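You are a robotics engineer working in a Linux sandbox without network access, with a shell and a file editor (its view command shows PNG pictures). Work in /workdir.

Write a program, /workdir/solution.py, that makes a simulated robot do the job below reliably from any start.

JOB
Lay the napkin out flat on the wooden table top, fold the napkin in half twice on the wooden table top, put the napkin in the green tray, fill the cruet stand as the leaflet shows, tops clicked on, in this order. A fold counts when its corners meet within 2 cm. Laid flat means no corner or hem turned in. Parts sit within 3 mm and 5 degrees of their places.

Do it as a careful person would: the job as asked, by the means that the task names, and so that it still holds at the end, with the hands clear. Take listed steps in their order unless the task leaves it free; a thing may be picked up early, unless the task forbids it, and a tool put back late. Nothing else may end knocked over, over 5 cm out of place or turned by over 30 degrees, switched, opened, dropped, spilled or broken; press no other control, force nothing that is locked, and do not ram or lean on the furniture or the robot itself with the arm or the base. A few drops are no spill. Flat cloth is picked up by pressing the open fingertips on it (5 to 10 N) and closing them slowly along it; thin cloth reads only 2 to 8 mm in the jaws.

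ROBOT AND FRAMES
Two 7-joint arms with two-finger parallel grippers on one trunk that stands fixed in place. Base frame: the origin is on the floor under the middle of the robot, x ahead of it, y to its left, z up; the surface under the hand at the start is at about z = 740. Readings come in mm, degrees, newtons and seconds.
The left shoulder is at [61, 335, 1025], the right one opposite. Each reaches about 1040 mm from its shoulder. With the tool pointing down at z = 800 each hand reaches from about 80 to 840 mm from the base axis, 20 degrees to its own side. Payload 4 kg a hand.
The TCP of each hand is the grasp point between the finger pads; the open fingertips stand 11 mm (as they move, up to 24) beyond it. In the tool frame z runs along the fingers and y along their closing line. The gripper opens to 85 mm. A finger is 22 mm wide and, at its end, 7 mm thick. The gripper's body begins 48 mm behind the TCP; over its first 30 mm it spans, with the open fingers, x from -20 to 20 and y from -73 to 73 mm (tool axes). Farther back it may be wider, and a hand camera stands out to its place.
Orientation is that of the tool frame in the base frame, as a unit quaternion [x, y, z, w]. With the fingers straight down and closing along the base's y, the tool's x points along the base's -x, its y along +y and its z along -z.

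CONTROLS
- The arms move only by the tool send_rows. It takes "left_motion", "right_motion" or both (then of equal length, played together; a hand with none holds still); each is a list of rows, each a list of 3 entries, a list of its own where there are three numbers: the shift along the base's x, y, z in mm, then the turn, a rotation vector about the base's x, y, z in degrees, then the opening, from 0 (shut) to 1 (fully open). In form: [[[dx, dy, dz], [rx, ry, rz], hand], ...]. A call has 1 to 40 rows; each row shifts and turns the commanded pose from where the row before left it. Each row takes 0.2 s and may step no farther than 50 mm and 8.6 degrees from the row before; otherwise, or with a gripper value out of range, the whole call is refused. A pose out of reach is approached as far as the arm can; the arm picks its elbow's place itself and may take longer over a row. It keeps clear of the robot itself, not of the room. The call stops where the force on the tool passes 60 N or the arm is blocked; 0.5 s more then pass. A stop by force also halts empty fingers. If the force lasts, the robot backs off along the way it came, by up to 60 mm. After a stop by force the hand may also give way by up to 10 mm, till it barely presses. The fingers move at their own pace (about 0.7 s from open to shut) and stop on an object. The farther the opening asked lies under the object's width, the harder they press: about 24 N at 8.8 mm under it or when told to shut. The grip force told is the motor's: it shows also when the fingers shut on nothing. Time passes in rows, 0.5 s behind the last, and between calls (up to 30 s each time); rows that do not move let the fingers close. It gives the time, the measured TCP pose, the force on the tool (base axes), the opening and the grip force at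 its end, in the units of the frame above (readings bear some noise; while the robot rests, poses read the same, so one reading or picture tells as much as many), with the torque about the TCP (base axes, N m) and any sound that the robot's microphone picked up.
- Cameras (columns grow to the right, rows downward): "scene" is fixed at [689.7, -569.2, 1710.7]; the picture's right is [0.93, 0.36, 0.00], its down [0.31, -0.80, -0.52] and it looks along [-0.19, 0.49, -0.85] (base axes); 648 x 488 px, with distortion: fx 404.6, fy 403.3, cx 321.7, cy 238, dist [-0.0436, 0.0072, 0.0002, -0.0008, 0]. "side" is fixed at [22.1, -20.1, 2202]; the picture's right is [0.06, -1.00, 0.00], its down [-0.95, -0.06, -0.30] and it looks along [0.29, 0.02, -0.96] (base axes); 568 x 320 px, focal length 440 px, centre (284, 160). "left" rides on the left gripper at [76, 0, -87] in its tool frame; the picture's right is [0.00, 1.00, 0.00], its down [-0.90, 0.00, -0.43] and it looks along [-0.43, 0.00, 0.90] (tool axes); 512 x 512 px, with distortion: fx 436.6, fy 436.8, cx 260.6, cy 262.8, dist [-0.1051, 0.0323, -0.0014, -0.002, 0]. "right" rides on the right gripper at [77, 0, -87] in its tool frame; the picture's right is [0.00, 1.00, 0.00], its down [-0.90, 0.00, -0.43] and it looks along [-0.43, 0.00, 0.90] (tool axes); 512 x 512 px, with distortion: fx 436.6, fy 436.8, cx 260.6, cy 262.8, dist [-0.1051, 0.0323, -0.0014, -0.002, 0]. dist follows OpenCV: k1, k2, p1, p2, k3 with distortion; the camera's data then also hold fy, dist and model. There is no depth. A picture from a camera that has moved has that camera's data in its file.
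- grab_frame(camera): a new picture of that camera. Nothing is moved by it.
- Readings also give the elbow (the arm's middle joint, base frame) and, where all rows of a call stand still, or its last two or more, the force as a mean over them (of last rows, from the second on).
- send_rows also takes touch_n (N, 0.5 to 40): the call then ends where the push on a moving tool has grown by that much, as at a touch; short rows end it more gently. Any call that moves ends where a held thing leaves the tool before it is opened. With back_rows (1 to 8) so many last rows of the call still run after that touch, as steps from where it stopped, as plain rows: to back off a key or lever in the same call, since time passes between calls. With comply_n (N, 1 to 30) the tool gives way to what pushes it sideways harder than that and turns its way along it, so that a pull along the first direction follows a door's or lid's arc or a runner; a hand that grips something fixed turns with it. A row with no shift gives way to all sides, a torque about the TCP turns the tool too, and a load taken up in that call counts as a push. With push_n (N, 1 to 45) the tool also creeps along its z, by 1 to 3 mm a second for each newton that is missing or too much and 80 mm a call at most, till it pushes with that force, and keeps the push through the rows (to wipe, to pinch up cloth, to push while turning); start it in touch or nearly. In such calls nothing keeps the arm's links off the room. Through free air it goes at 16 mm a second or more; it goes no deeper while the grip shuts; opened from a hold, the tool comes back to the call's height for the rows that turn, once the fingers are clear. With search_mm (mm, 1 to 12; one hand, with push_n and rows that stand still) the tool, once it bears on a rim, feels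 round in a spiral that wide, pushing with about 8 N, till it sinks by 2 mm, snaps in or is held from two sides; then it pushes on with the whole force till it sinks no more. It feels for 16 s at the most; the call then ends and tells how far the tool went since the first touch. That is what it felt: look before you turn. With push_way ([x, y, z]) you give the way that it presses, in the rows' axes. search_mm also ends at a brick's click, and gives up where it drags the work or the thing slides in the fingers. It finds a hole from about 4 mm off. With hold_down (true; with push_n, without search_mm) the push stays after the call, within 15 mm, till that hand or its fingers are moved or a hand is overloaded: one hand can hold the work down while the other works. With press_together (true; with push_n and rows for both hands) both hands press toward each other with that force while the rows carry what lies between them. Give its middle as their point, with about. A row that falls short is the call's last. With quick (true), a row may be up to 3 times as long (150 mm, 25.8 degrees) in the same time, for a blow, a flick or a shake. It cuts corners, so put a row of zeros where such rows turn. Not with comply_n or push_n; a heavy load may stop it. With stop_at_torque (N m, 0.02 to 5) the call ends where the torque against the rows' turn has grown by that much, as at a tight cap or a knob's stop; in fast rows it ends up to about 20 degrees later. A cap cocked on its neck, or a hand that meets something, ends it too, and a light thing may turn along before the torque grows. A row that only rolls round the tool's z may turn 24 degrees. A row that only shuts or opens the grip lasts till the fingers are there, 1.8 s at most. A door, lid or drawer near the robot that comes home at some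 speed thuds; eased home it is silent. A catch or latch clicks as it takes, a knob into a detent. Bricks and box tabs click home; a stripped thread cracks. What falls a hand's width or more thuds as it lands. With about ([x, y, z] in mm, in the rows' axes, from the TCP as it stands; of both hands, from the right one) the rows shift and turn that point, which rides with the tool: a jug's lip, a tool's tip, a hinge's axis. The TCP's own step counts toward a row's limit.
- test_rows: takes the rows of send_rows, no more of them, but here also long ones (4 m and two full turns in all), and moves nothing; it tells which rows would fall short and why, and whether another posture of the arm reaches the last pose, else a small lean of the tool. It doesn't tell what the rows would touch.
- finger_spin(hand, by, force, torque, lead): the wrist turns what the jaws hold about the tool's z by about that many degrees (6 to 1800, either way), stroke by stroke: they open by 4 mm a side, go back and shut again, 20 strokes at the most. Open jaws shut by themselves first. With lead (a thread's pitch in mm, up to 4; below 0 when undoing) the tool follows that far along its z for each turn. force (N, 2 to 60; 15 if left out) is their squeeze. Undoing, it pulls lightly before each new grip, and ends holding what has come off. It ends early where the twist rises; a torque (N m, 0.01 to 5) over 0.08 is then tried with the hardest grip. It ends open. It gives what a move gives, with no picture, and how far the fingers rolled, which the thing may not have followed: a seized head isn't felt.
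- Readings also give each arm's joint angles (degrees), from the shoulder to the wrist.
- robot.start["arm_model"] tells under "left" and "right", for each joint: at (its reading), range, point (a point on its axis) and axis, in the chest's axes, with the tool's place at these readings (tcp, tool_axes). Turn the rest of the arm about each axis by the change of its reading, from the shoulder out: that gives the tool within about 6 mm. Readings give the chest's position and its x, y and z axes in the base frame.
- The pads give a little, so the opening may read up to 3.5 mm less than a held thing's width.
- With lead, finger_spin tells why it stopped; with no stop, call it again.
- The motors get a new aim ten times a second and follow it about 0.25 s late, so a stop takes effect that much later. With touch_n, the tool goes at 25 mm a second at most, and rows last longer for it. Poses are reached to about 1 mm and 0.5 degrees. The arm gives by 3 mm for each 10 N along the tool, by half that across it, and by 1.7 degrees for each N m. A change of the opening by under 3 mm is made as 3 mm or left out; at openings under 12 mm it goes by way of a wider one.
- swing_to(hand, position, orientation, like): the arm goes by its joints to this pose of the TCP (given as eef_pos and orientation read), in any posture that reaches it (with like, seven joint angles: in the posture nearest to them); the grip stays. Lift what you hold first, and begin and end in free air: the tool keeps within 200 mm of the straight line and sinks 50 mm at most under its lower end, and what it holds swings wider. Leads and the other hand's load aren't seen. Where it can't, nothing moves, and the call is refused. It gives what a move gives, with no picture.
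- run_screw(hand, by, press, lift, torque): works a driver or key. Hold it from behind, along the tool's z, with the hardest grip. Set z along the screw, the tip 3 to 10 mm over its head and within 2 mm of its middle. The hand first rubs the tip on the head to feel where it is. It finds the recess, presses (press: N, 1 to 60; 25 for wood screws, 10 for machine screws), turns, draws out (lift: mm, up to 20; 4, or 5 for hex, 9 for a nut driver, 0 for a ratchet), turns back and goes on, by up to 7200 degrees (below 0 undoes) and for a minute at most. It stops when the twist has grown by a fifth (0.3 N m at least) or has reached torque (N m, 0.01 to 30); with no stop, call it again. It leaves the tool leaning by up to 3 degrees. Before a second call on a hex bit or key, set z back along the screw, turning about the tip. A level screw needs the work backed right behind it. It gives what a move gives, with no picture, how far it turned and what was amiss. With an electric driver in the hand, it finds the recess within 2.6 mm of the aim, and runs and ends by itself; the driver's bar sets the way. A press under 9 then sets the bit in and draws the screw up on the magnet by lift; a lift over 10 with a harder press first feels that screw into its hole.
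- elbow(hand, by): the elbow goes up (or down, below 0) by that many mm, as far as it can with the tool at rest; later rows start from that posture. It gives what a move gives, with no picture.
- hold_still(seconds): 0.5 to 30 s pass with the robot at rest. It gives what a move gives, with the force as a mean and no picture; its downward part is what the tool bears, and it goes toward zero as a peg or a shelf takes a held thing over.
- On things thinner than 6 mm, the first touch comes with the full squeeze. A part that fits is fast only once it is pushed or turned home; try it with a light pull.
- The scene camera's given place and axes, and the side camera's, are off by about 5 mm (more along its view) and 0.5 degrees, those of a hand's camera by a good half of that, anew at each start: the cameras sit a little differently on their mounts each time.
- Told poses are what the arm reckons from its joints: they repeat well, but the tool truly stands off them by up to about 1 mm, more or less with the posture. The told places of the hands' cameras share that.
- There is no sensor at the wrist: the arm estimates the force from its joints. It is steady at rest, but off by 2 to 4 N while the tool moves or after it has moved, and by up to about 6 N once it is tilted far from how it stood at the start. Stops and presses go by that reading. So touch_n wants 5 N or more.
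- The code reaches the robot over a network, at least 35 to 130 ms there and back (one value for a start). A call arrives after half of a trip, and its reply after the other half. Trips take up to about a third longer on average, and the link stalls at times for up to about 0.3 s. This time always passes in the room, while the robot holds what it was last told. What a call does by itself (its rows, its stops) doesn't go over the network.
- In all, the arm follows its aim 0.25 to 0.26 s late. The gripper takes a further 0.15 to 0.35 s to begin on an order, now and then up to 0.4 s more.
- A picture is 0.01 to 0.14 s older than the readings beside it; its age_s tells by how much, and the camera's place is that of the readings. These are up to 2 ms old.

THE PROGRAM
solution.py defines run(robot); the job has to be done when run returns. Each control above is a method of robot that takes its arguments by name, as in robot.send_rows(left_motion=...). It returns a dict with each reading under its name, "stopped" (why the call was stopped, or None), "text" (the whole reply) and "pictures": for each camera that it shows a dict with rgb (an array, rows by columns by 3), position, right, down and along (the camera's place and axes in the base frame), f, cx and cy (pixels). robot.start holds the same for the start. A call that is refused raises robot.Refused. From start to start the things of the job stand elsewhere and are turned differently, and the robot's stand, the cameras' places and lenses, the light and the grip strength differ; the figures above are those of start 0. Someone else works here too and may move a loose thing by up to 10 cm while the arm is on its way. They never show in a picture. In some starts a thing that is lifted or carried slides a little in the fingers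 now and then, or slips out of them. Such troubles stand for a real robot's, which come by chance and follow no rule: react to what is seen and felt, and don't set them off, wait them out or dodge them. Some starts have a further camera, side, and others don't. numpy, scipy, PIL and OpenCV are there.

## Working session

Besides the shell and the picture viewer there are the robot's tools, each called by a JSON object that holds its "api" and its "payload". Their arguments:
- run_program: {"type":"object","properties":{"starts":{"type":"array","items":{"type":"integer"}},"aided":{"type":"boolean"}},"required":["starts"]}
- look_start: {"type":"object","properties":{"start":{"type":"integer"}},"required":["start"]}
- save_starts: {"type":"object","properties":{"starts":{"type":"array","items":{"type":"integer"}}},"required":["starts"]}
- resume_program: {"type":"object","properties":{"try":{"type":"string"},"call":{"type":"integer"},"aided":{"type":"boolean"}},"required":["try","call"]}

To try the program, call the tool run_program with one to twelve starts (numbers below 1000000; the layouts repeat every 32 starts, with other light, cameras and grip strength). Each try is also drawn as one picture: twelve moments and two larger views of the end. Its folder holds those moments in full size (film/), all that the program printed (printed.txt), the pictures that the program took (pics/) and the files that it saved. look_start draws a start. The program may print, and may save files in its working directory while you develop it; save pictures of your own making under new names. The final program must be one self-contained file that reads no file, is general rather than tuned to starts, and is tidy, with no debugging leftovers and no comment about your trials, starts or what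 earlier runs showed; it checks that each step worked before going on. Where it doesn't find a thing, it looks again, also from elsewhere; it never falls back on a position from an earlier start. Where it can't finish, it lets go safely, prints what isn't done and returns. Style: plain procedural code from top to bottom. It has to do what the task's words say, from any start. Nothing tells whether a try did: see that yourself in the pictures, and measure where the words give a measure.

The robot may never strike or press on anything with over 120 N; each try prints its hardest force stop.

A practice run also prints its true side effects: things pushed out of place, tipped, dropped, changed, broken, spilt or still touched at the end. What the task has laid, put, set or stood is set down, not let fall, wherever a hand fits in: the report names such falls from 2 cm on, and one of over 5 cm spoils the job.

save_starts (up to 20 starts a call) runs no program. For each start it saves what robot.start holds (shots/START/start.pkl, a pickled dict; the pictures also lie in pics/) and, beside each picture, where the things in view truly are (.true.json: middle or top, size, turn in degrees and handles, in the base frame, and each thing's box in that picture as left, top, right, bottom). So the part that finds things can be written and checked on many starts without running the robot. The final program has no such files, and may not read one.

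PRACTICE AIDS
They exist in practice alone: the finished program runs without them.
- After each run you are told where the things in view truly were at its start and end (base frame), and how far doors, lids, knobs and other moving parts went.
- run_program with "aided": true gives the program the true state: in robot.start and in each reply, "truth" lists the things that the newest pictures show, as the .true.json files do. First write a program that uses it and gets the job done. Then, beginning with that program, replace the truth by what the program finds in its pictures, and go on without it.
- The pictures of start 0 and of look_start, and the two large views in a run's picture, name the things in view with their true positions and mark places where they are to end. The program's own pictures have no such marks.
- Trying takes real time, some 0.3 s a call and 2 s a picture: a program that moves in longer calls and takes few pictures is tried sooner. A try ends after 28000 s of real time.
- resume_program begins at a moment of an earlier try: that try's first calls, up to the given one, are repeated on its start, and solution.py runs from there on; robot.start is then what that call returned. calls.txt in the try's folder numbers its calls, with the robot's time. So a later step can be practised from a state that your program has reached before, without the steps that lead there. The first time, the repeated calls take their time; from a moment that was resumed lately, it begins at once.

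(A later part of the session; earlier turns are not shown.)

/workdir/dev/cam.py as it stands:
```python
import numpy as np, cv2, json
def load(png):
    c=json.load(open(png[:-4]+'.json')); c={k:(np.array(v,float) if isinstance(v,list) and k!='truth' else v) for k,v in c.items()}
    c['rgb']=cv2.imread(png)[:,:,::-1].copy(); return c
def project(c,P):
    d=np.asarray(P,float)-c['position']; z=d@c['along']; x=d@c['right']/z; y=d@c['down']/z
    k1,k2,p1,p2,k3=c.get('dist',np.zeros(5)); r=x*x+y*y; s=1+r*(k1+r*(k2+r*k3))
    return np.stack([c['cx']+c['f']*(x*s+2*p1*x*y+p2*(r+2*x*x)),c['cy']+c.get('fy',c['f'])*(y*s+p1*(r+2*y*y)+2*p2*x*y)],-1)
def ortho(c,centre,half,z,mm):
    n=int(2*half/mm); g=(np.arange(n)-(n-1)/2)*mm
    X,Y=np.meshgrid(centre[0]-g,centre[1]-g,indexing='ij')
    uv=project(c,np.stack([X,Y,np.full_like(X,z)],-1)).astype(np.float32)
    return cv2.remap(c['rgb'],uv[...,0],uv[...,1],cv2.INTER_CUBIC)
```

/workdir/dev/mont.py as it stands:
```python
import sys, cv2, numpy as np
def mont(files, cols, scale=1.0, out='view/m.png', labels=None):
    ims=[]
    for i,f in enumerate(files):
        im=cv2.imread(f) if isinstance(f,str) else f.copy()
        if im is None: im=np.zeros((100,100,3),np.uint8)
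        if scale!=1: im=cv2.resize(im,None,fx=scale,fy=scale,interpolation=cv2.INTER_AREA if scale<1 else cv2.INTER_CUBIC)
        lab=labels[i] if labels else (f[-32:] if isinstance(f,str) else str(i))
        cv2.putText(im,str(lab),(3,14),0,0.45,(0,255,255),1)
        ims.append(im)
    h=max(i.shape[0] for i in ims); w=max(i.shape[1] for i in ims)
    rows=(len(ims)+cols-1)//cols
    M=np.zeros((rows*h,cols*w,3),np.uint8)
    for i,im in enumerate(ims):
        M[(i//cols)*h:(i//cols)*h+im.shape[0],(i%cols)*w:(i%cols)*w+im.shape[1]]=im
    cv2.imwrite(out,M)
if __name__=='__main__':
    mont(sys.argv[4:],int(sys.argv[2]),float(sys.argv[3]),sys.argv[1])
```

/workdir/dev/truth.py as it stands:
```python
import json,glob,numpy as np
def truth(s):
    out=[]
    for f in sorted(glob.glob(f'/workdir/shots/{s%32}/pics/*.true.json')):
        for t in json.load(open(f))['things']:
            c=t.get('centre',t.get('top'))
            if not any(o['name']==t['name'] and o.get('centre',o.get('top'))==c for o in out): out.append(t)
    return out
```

View /workdir/view/a.png

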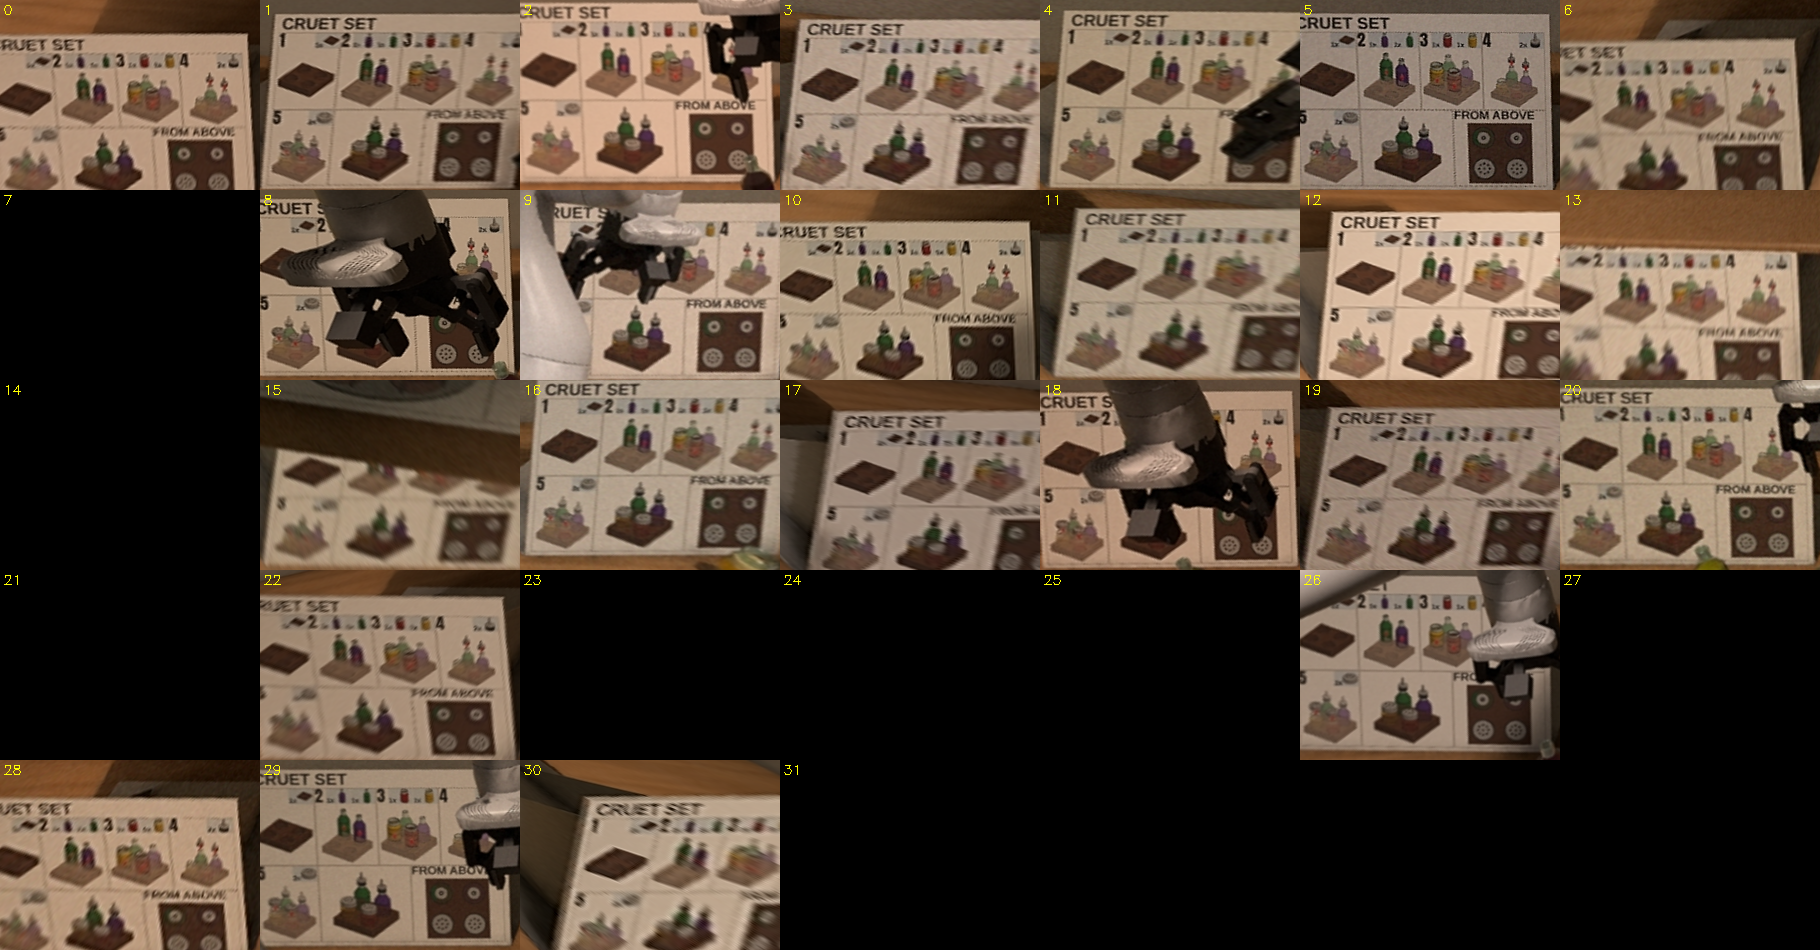

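```bash
cd /workdir; python3 - <<'E'
import sys,json,numpy as np,cv2
sys.path.insert(0,'dev')
from truth import truth
from mont import mont
L=[]
col={'oil cruet':(0,200,0),'vinegar cruet':(200,0,160),'cheese shaker':(0,220,255),'chili shaker':(0,0,255),'pourer':(0,0,0),'shaker top':(130,130,130)}
for s in range(32):
    im=np.full((235,290,3),255,np.uint8); T=truth(s)
    f=lambda p:(int((480-p[1])/4.6),int((1080-p[0])/4.2))
    f=lambda p:(int((480-p[1])/4.4),int((1080-p[0])/4.4))
    def rect(t,c,sz=None):
        a=np.radians(t['yaw']); r=np.array([np.cos(a),np.sin(a)]); b=np.array([-r[1],r[0]]); p=np.array(t.get('centre',t.get('top')))[:2]; w,h=(sz or t['size'])[:2]
        cv2.polylines(im,[np.array([f(p+r*w/2*i+b*h/2*j) for i,j in((1,1),(1,-1),(-1,-1),(-1,1))])],True,c,1)
    for t in T:
        n=t['name']
        if n=='napkin': cv2.polylines(im,[np.array([f(p) for p in t['corners']])],True,(150,150,255),1)
        elif n in col:
            if t['tilt']>60 and n!='pourer':
                cv2.circle(im,f(t['centre']),12,col[n],1)
            cv2.circle(im,f(t['centre']),int(t['size'][0]/2/4.4+.5),col[n],-1)
        elif n!='napkin tray': rect(t,{'cruet stand':(0,60,140),'green tray':(0,140,0)}.get(n,(120,120,120)))
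    cv2.circle(im,f((61,335)),3,(255,0,0),-1);cv2.circle(im,f((61,-335)),3,(255,0,0),-1)
    cv2.putText(im,str(s),(3,30),0,0.6,(0,0,0),1)
    L.append(im)
mont(L,7,1,'view/a.png',labels=['']*32)
E
```

```text
(no output)
```

View /workdir/view/a.png

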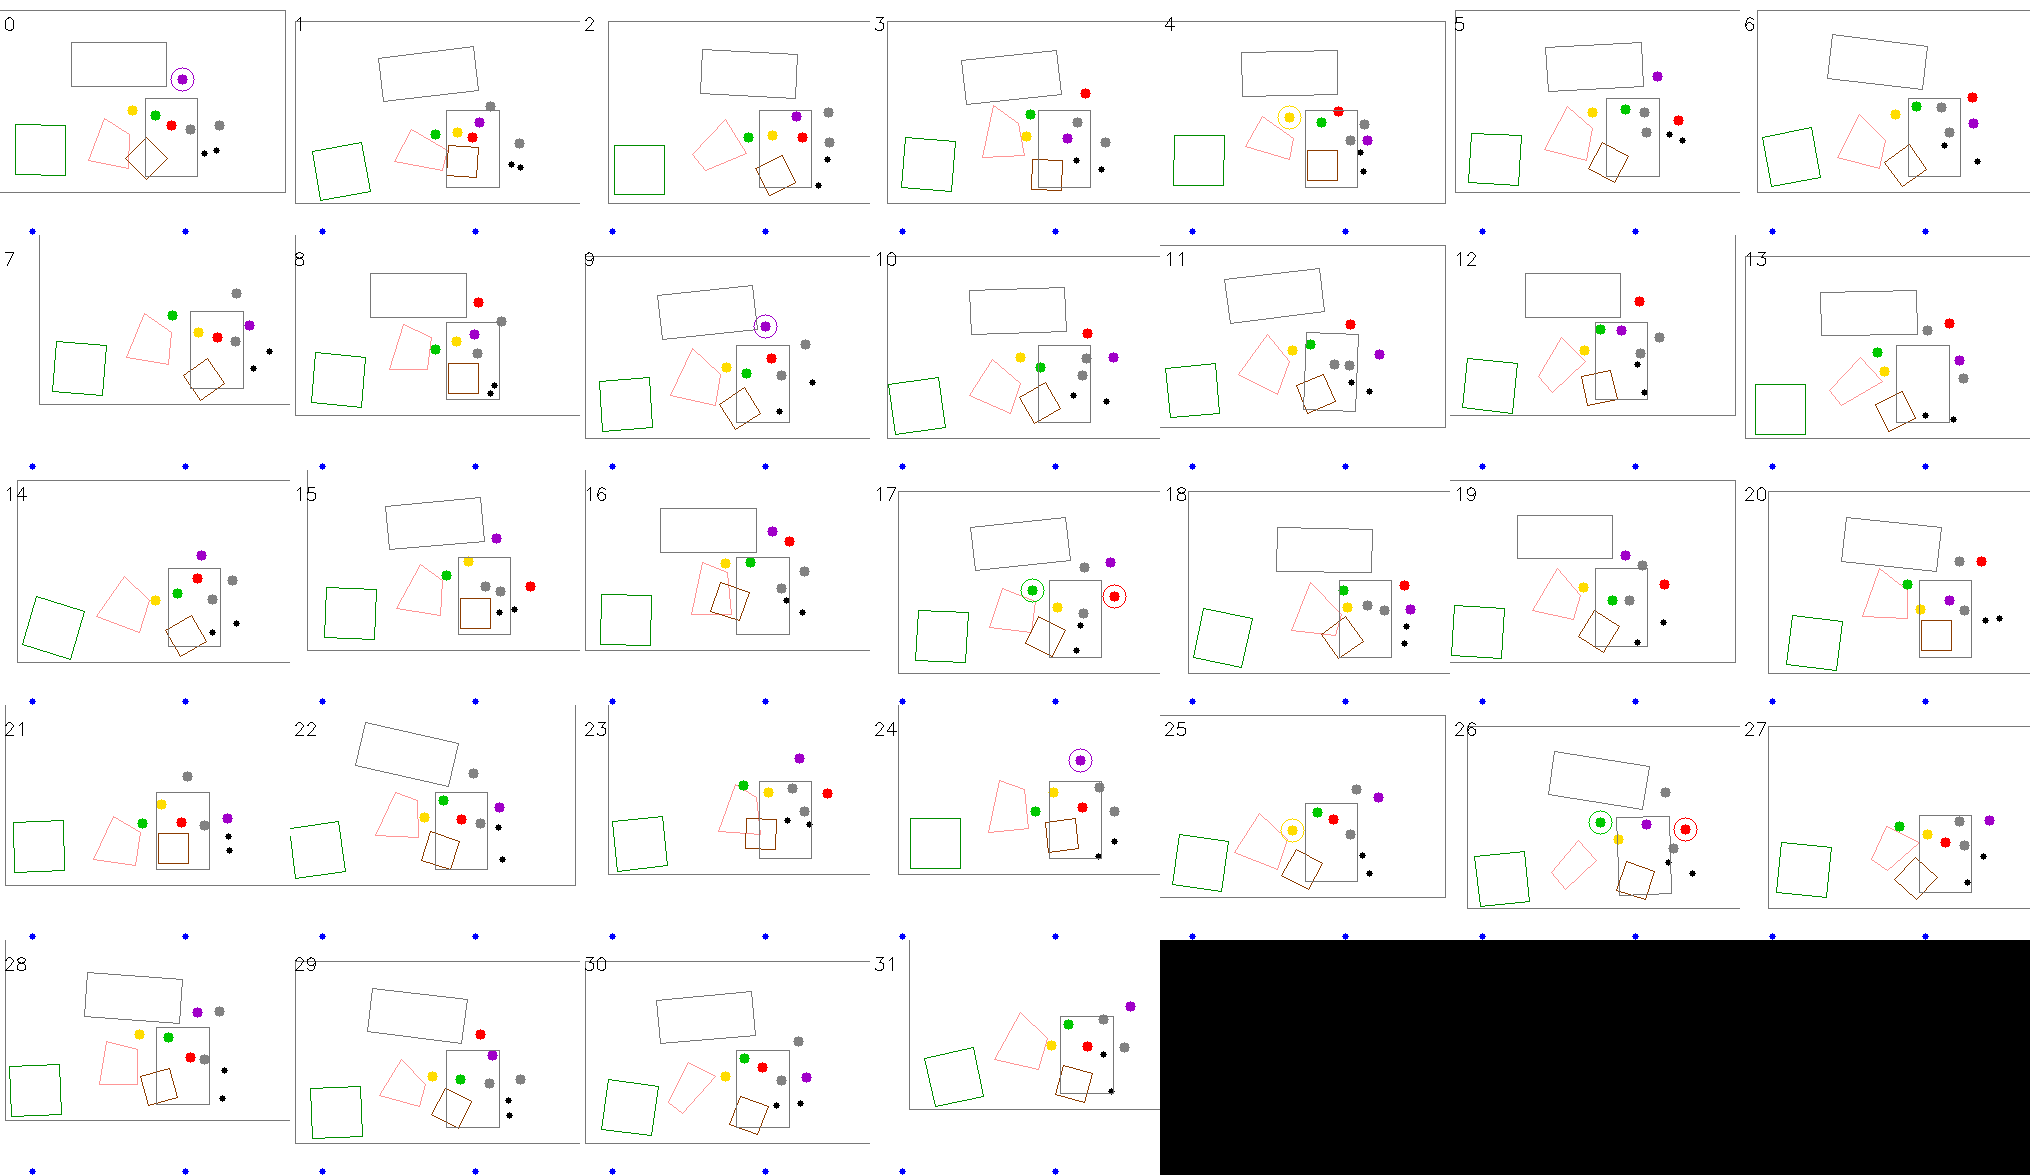

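```bash
cd /workdir; for s in 1 4 6 13; do echo == $s; cut -c1-190 runs/006_start$s/printed.txt | tail -14; done; grep -n "stand" runs/006_start1/solution.py | head; tail -25 runs/006_start1/solution.py; ls runs/006_start1 runs/006_start1/pics
```

```text
== 1
right -120 {'stopped': None, 'text': 'right hand would fall short: row 1 (row 1: joint 6, 7 at its end (1 is at the shoulder); short by 2.0 mm and 62.0 degrees; another posture of the arm re
t=3.4 p=[450.1, 249.5, 1149.7] F=[0.9, 0.1, -1.4] o=85.3 g=0.1 st= [5.5, 12.1, -7.9, 73.9, 1.7, 94.3, 76.8]
t=6.4 p=[488.9, 181.2, 1288.6] F=[1.5, 0.9, 0.2] o=85.3 g=0.0 st= [21.0, 6.0, -6.1, 60.5, 11.4, 90.5, -23.4]
t=9.5 p=[449.6, -449.9, 1149.6] F=[0.4, 1.6, 0.2] o=85.3 g=0.1 st= [15.1, 15.0, 45.2, 73.8, -10.5, 95.6, -61.9]
t=12.6 p=[487.4, -449.9, 1288.6] F=[2.0, 1.0, -0.9] o=85.3 g=0.1 st= [9.7, 3.4, 35.7, 64.0, -12.4, 89.7, 22.4]
t=17.7 p=[368.6, -278.9, 775.9] F=[0.3, 1.0, 1.7] o=85.3 g=0.0 st=
t=19.2 p=[368.6, -278.9, 776.4] F=[0.0, 1.0, 1.8] o=50.4 g=39.5 st=
stopped stopped in row 7 (right hand): the held thing left the tool; the commanded pose is now the measured one
t=21.1 p=[368.4, -277.9, 886.2] F=[0.7, 0.2, -1.2] o=33.8 g=0.0 st=stopped in row 7 (right hand): the held 
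t=26.4 p=[375.1, -724.1, 920.0] F=[0.6, 1.1, 0.7] o=33.8 g=0.1 st=
t=28.5 p=[374.9, -724.8, 781.6] F=[2.0, 1.1, 1.1] o=33.8 g=0.1 st=
stopped stopped in row 9 (right hand): the force on the tool changed by as much as was asked; the commanded pose now lies on the row's line, as far along as the tool got
t=31.0 p=[375.0, -724.5, 763.1] F=[0.5, 1.2, 1.2] o=33.5 g=0.0 st=stopped in row 9 (right hand): the force
57.67100954055786 1798289818.2126467
== 4
right 120 {'stopped': None, 'text': 'right hand would fall short: row 1 (row 1: joint 6, 7 at its end (1 is at the shoulder); short by 2.0 mm and 69.0 degrees; another posture of the arm rea
right -120 {'stopped': None, 'text': 'every row is in reach', 'every row is in reach': '', 'truth': [{'name': 'napkin', 'centre': [461.0, 6.0, 759.0], 'corners': [[380.0, -91.0, 741.0], [470
t=3.4 p=[448.8, 250.0, 1150.4] F=[-0.2, 0.8, -0.2] o=85.3 g=0.1 st= [-4.5, 12.6, -21.4, 74.0, 4.7, 94.1, 73.9]
t=6.4 p=[488.8, 179.6, 1288.2] F=[1.3, -0.3, 0.6] o=85.3 g=0.0 st= [12.0, 6.4, -17.7, 60.7, 13.9, 90.3, -25.4]
t=8.5 p=[486.9, -396.0, 1081.6] F=[0.1, 0.3, -0.1] o=85.3 g=0.1 st= [-46.2, 59.8, -115.5, 79.1, 61.7, 117.2, 175.2]
t=9.2 p=[486.8, -395.9, 1082.8] F=[0.7, -0.4, -0.1] o=85.3 g=0.0 st= [-46.2, 59.7, -115.5, 79.0, 61.7, 117.4, 175.7]
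t=13.8 p=[349.8, -234.6, 775.8] F=[1.5, 0.8, 1.1] o=85.3 g=0.1 st=
t=15.4 p=[349.9, -234.8, 776.2] F=[1.7, 0.2, 1.0] o=50.5 g=38.7 st=
stopped stopped in row 5 (right hand): the held thing left the tool; the commanded pose is now the measured one
t=16.8 p=[349.5, -234.3, 858.6] F=[0.6, 0.2, -0.4] o=34.0 g=0.1 st=stopped in row 5 (right hand): the held 
t=20.6 p=[365.3, -518.9, 898.4] F=[0.1, 0.7, -1.3] o=34.0 g=0.1 st=
t=21.4 p=[365.4, -520.4, 896.3] F=[1.0, 0.4, -1.7] o=34.0 g=0.0 st=
t=23.7 p=[364.7, -524.9, 887.9] F=[0.1, 0.2, -0.4] o=34.0 g=0.1 st=
46.503631830215454 1798289818.3167627
== 6
right 120 {'stopped': None, 'text': 'every row is in reach', 'every row is in reach': '', 'truth': [{'name': 'napkin', 'centre': [417.0, -41.0, 755.0], 'corners': [[338.0, -134.0, 741.0], [4
right -120 {'stopped': None, 'text': 'right hand would fall short: row 1 (row 1: joint 6, 7 at its end (1 is at the shoulder); short by 1.0 mm and 47.0 degrees; another posture of the arm re
t=3.6 p=[449.7, 250.2, 1151.2] F=[0.8, -0.6, 0.9] o=85.2 g=0.1 st= [0.4, 12.1, -14.6, 73.9, 3.0, 94.1, 75.6]
t=6.6 p=[488.6, 180.4, 1286.8] F=[0.6, 1.2, 0.8] o=85.2 g=0.1 st= [16.2, 6.0, -12.1, 61.1, 12.5, 90.0, -24.4]
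t=9.8 p=[449.7, -450.0, 1149.5] F=[0.0, -0.1, 0.1] o=85.2 g=0.0 st= [8.8, 13.9, 36.0, 73.7, -8.2, 95.0, -64.1]
t=12.8 p=[487.7, -449.9, 1288.9] F=[0.2, -1.7, -0.8] o=85.2 g=0.1 st= [3.2, 3.4, 28.1, 63.8, -11.4, 89.5, 20.9]
t=19.0 p=[350.3, -249.1, 773.5] F=[-0.2, -1.3, 2.2] o=85.2 g=0.2 st=
t=20.6 p=[350.3, -249.2, 774.2] F=[0.2, -0.9, 2.3] o=50.4 g=27.5 st=
t=22.9 p=[350.6, -249.3, 920.3] F=[-0.7, -0.4, -2.3] o=50.4 g=27.5 st=
t=29.0 p=[426.1, -776.0, 918.5] F=[0.2, -0.6, -2.4] o=50.4 g=27.8 st=
t=31.1 p=[424.2, -775.2, 780.8] F=[-0.5, -1.1, -1.7] o=50.4 g=27.7 st=
stopped stopped in row 8 (right hand): the force on the tool changed by as much as was asked; the commanded pose now lies on the row's line, as far along as the tool got
t=33.2 p=[425.1, -775.0, 766.6] F=[0.5, -1.8, -1.3] o=50.4 g=27.8 st=stopped in row 8 (right hand): the force
64.9092230796814 1798289814.915416
== 13
left -120 {'stopped': None, 'text': 'left hand would fall short: row 1 (row 1: joint 6, 7 at its end (1 is at the shoulder); short by 1.0 mm and 54.0 degrees; another posture of the arm reac
right 120 {'stopped': None, 'text': 'right hand would fall short: row 1 (row 1: joint 6, 7 at its end (1 is at the shoulder); short by 2.0 mm and 60.0 degrees; another posture of the arm rea
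right -120 {'stopped': None, 'text': 'every row is in reach', 'every row is in reach': '', 'truth': [{'name': 'napkin', 'centre': [419.0, -21.0, 755.0], 'corners': [[328.0, 32.0, 742.0], [43
t=3.5 p=[449.2, 250.2, 1150.1] F=[0.8, 0.6, -0.6] o=85.2 g=0.1 st= [4.6, 11.7, -8.9, 74.3, 1.7, 93.9, 76.7]
t=6.5 p=[489.2, 179.9, 1288.1] F=[0.1, 3.2, 0.6] o=85.2 g=0.1 st= [20.3, 5.9, -7.0, 60.9, 11.4, 90.0, -23.8]
t=8.7 p=[448.7, -376.7, 1122.2] F=[-0.1, 0.5, 0.7] o=85.2 g=0.0 st= [-48.6, 53.3, -117.0, 79.6, 53.9, 117.3, 175.6]
t=9.5 p=[448.3, -375.3, 1122.1] F=[0.4, 0.2, 0.0] o=85.2 g=0.1 st= [-48.5, 53.0, -116.8, 80.0, 54.0, 117.1, 175.3]
t=14.4 p=[303.9, -202.5, 774.5] F=[0.5, 0.0, 0.5] o=85.2 g=0.1 st=
t=16.4 p=[303.8, -203.1, 775.2] F=[1.2, -0.8, 2.2] o=50.4 g=38.8 st=
t=18.6 p=[303.9, -203.0, 919.4] F=[0.7, -0.8, -4.1] o=50.4 g=38.6 st=
t=22.3 p=[340.6, -473.2, 918.8] F=[0.8, 0.5, -3.0] o=50.4 g=39.0 st=
t=23.1 p=[340.5, -473.9, 918.0] F=[0.8, 0.7, -2.6] o=50.4 g=38.9 st=
t=26.2 p=[339.7, -477.6, 911.5] F=[0.4, 0.6, -0.9] o=50.4 g=39.2 st=
55.91950798034668 1798289815.9960275
64:    st=T('cruet stand')[0]; c=np.array(st['centre']); b=np.array(T('white serving board')[0]['centre'])
    S.last=S.robot.send_rows(**{h+'_motion':rows},push_n=push); S.grip[h]=0; print(rd(h))
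def T(name):
    return [t for t in S.truth if t['name']==name]
def campose(c,yaw,lean=0):
    R=down(yaw,-25.4+lean); return np.array(c)-R@np.array([76.5,0,-87]),R
def run(robot):
    init(robot); t=time.time(); S.truth=robot.start['truth']
    for h in('left','right'):
        for yaw in (120,-120):
            r=robot.test_rows(**{h+'_motion':[[[0,0,0],[0,0,yaw],1]]}); print(h,yaw,r)
    p,R=pose('left'); move('left',[450,250,1150],down(90)); print(rd('left'),S.last['left_joint angles'])
    move('left',*campose([520,180,1400],179)); print(rd('left'),S.last['left_joint angles']); snap('left')
    move('right',[450,-450,1150],down(90)); print(rd('right'),S.last['right_joint angles'])
    move('right',*campose([520,-450,1400],179)); print(rd('right'),S.last['right_joint angles']); snap('right')
    st=T('cruet stand')[0]; c=np.array(st['centre']); b=np.array(T('white serving board')[0]['centre'])
    yaw=(st['yaw']+45-45)%90+45
    move('right',[c[0],c[1],950],down(yaw),1.0)
    move('right',[c[0],c[1],c[2]+14],mm=20); print(rd('right'))
    move('right',g=0.4); print(rd('right'))
    move('right',[c[0],c[1],c[2]+160],mm=20); print(rd('right')); snap('right')
    move('right',[b[0]-50,b[1]-400,c[2]+160],down(45),mm=20); print(rd('right'))
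    move('right',[b[0]-50,b[1]-400,c[2]+20],mm=20); print(rd('right'))
    move('right',[b[0]-50,b[1]-400,c[2]-10],mm=3,touch_n=6); print(rd('right'))
    move('right',g=1); move('right',[b[0]-50,b[1]-400,950]); snap('right')
    print(time.time()-t, t)
runs/006_start1:
calls.txt
film
film.png
pics
printed.txt
solution.py

runs/006_start1/pics:
000_left.json
000_left.png
000_right.json
000_right.png
000_scene.json
000_scene.png
000_side.json
000_side.png
008_left.json
008_left.png
012_right.json
012_right.png
018_right.json
018_right.png
026_right.json
026_right.png
```

```bash
cd /workdir; ls runs/00[345]*/pics/*.png | tr '\n' ' '; python3 dev/mont.py view/a.png 4 1 runs/006_start1/pics/0{12,18}_right.png runs/006_start6/pics/0{12,18}_right.png $(ls runs/003_start0/pics/*right.png | tail -4)
```

```text
runs/003_start0/pics/000_left.png runs/003_start0/pics/000_right.png runs/003_start0/pics/000_scene.png runs/003_start0/pics/000_side.png runs/003_start0/pics/002_left.png runs/003_start0/pics/004_left.png runs/003_start0/pics/007_left.png runs/003_start0/pics/010_right.png runs/003_start0/pics/013_right.png runs/003_start0/pics/015_right.png runs/003_start0/pics/017_right.png runs/003_start0/pics/020_right.png runs/004_start0/pics/000_left.png runs/004_start0/pics/000_right.png runs/004_start0/pics/000_scene.png runs/004_start0/pics/000_side.png runs/004_start0/pics/007_left.png runs/004_start0/pics/012_right.png runs/004_start0/pics/013_scene.png runs/004_start0/pics/015_right.png runs/004_start0/pics/017_right.png runs/004_start0/pics/019_right.png runs/004_start0/pics/020_left.png runs/005_start0/pics/000_left.png runs/005_start0/pics/000_right.png runs/005_start0/pics/000_scene.png runs/005_start0/pics/000_side.png runs/005_start0/pics/006_left.png runs/005_start0/pics/011_right.png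 runs/005_start0/pics/012_scene.png runs/005_start0/pics/014_right.png runs/005_start0/pics/016_right.png runs/005_start0/pics/018_right.png runs/005_start0/pics/019_left.png 
```

View /workdir/view/a.png

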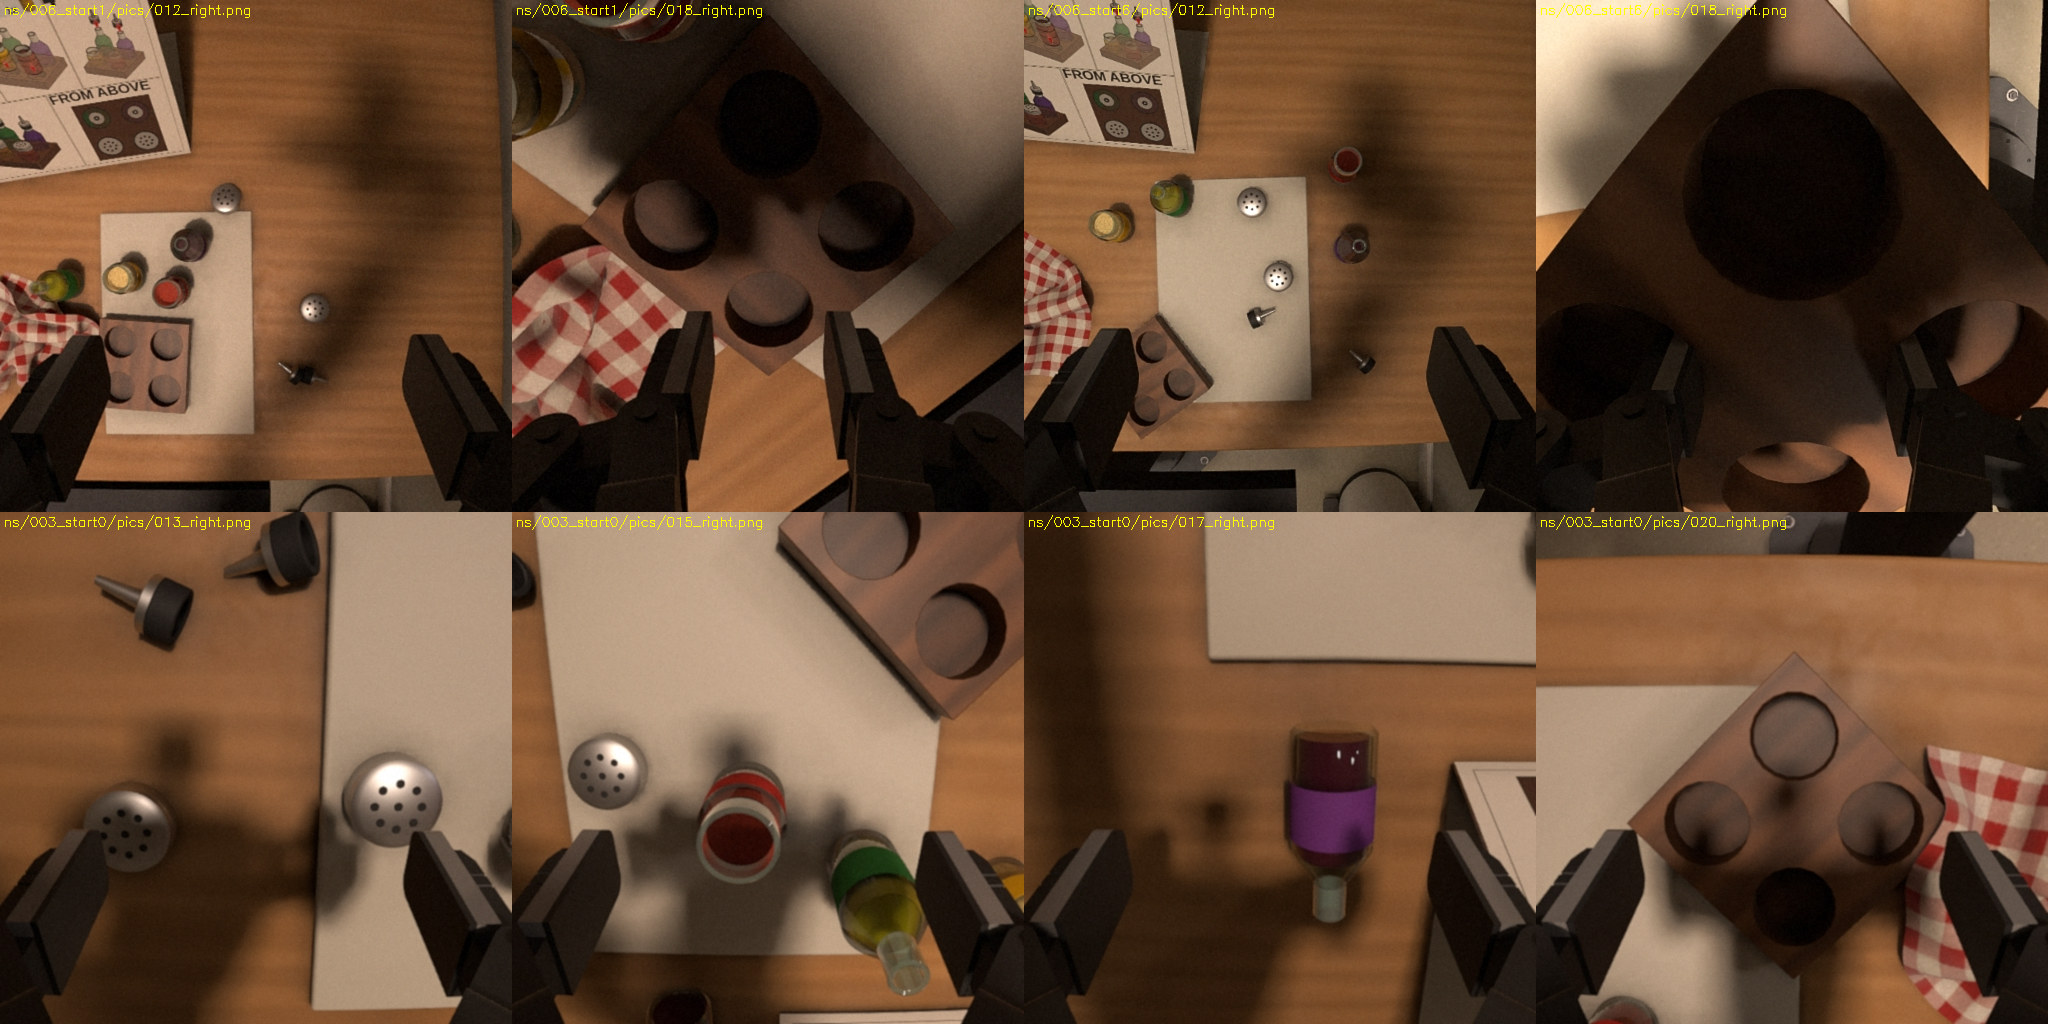

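```bash
cd /workdir; python3 - <<'E'
import sys,json,numpy as np,cv2
sys.path.insert(0,'dev')
from truth import truth
from cam import *
from mont import mont
for s in range(32):
    print(s,[(t['name'][:6],t['tilt'],t['centre'][2]) for t in truth(s) if t.get('tilt') and not(t['name']=='pourer' and t['centre'][2] in(750,753,758,761) and t['tilt'] in (90,114))],end=' | ')
L=[]
for f,s in (('runs/003_start0/pics/013_right.png',0),('runs/003_start0/pics/017_right.png',0),('runs/006_start6/pics/012_right.png',6),('runs/006_start1/pics/012_right.png',1)):
    c=load(f); im=c['rgb'][:,:,::-1].copy()
    for t in truth(s):
        if t.get('tilt',0)>60:
            a=np.radians(t['yaw']); p=np.array(t['centre']); uv=project(c,[p,p+40*np.array([np.cos(a),np.sin(a),0])]).astype(int)
            cv2.arrowedLine(im,tuple(map(int,uv[0])),tuple(map(int,uv[1])),(0,255,0),1)
    L.append(im)
mont(L,4,0.9,'view/a.png')
import pickle
st=pickle.load(open('shots/0/start.pkl','rb')); print(); print(st['arm_model']['right'])
E
```

```text
0 [('vinega', 90, 762.0)] | 1 [('shaker', 12, 752.0)] | 2 [] | 3 [] | 4 [('cheese', 90, 763.0)] | 5 [] | 6 [('cruet ', 4, 760.0)] | 7 [] | 8 [('shaker', 11, 752.0)] | 9 [('vinega', 90, 762.0)] | 10 [] | 11 [] | 12 [] | 13 [('cruet ', 5, 760.0)] | 14 [] | 15 [('pourer', 119, 752.0)] | 16 [('cruet ', 4, 759.0)] | 17 [('cruet ', 4, 760.0), ('oil cr', 90, 762.0), ('chili ', 90, 762.0)] | 18 [] | 19 [('shaker', 13, 753.0)] | 20 [] | 21 [] | 22 [] | 23 [] | 24 [('vinega', 90, 762.0)] | 25 [('cruet ', 4, 760.0), ('cheese', 90, 763.0)] | 26 [('oil cr', 90, 762.0), ('chili ', 90, 762.0), ('shaker', 14, 753.0)] | 27 [('cruet ', 4, 760.0), ('oil cr', 1, 794.0)] | 28 [] | 29 [] | 30 [] | 31 [] | 
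{'at': [-41.23, 30.02, -78.52, 82.72, 29.46, 90.51, 144.86], 'range': [[-175.0, 175.0], [-126.0, 126.0], [-175.0, 175.0], [2.0, 145.0], [-175.0, 175.0], [-117.0, 117.0], [-175.0, 175.0]], 'point': [[60.0, -330.0, -128.4], [56.5, -334.0, 0.0], [131.4, -408.2, 182.1], [207.4, -473.1, 367.4], [374.4, -348.3, 372.8], [460.8, -287.1, 374.0], [461.2, -287.0, 206.5]], 'axis': [[0.0, 0.0, 1.0], [0.659, 0.7521, 0.0], [-0.3763, 0.3298, -0.8658], [-0.507, 0.7089, 0.4904], [-0.8169, -0.5767, -0.0109], [-0.5767, 0.8169, -0.0016], [-0.0025, 0.0002, 1.0]], 'slides': [False, False, False, False, False, False, False], 'tcp': [461.5, -287.0, 64.5], 'tool_axes': [[-1.0, -0.0014, -0.0025], [-0.0014, 1.0, -0.0002], [0.0025, -0.0002, -1.0]]}
```

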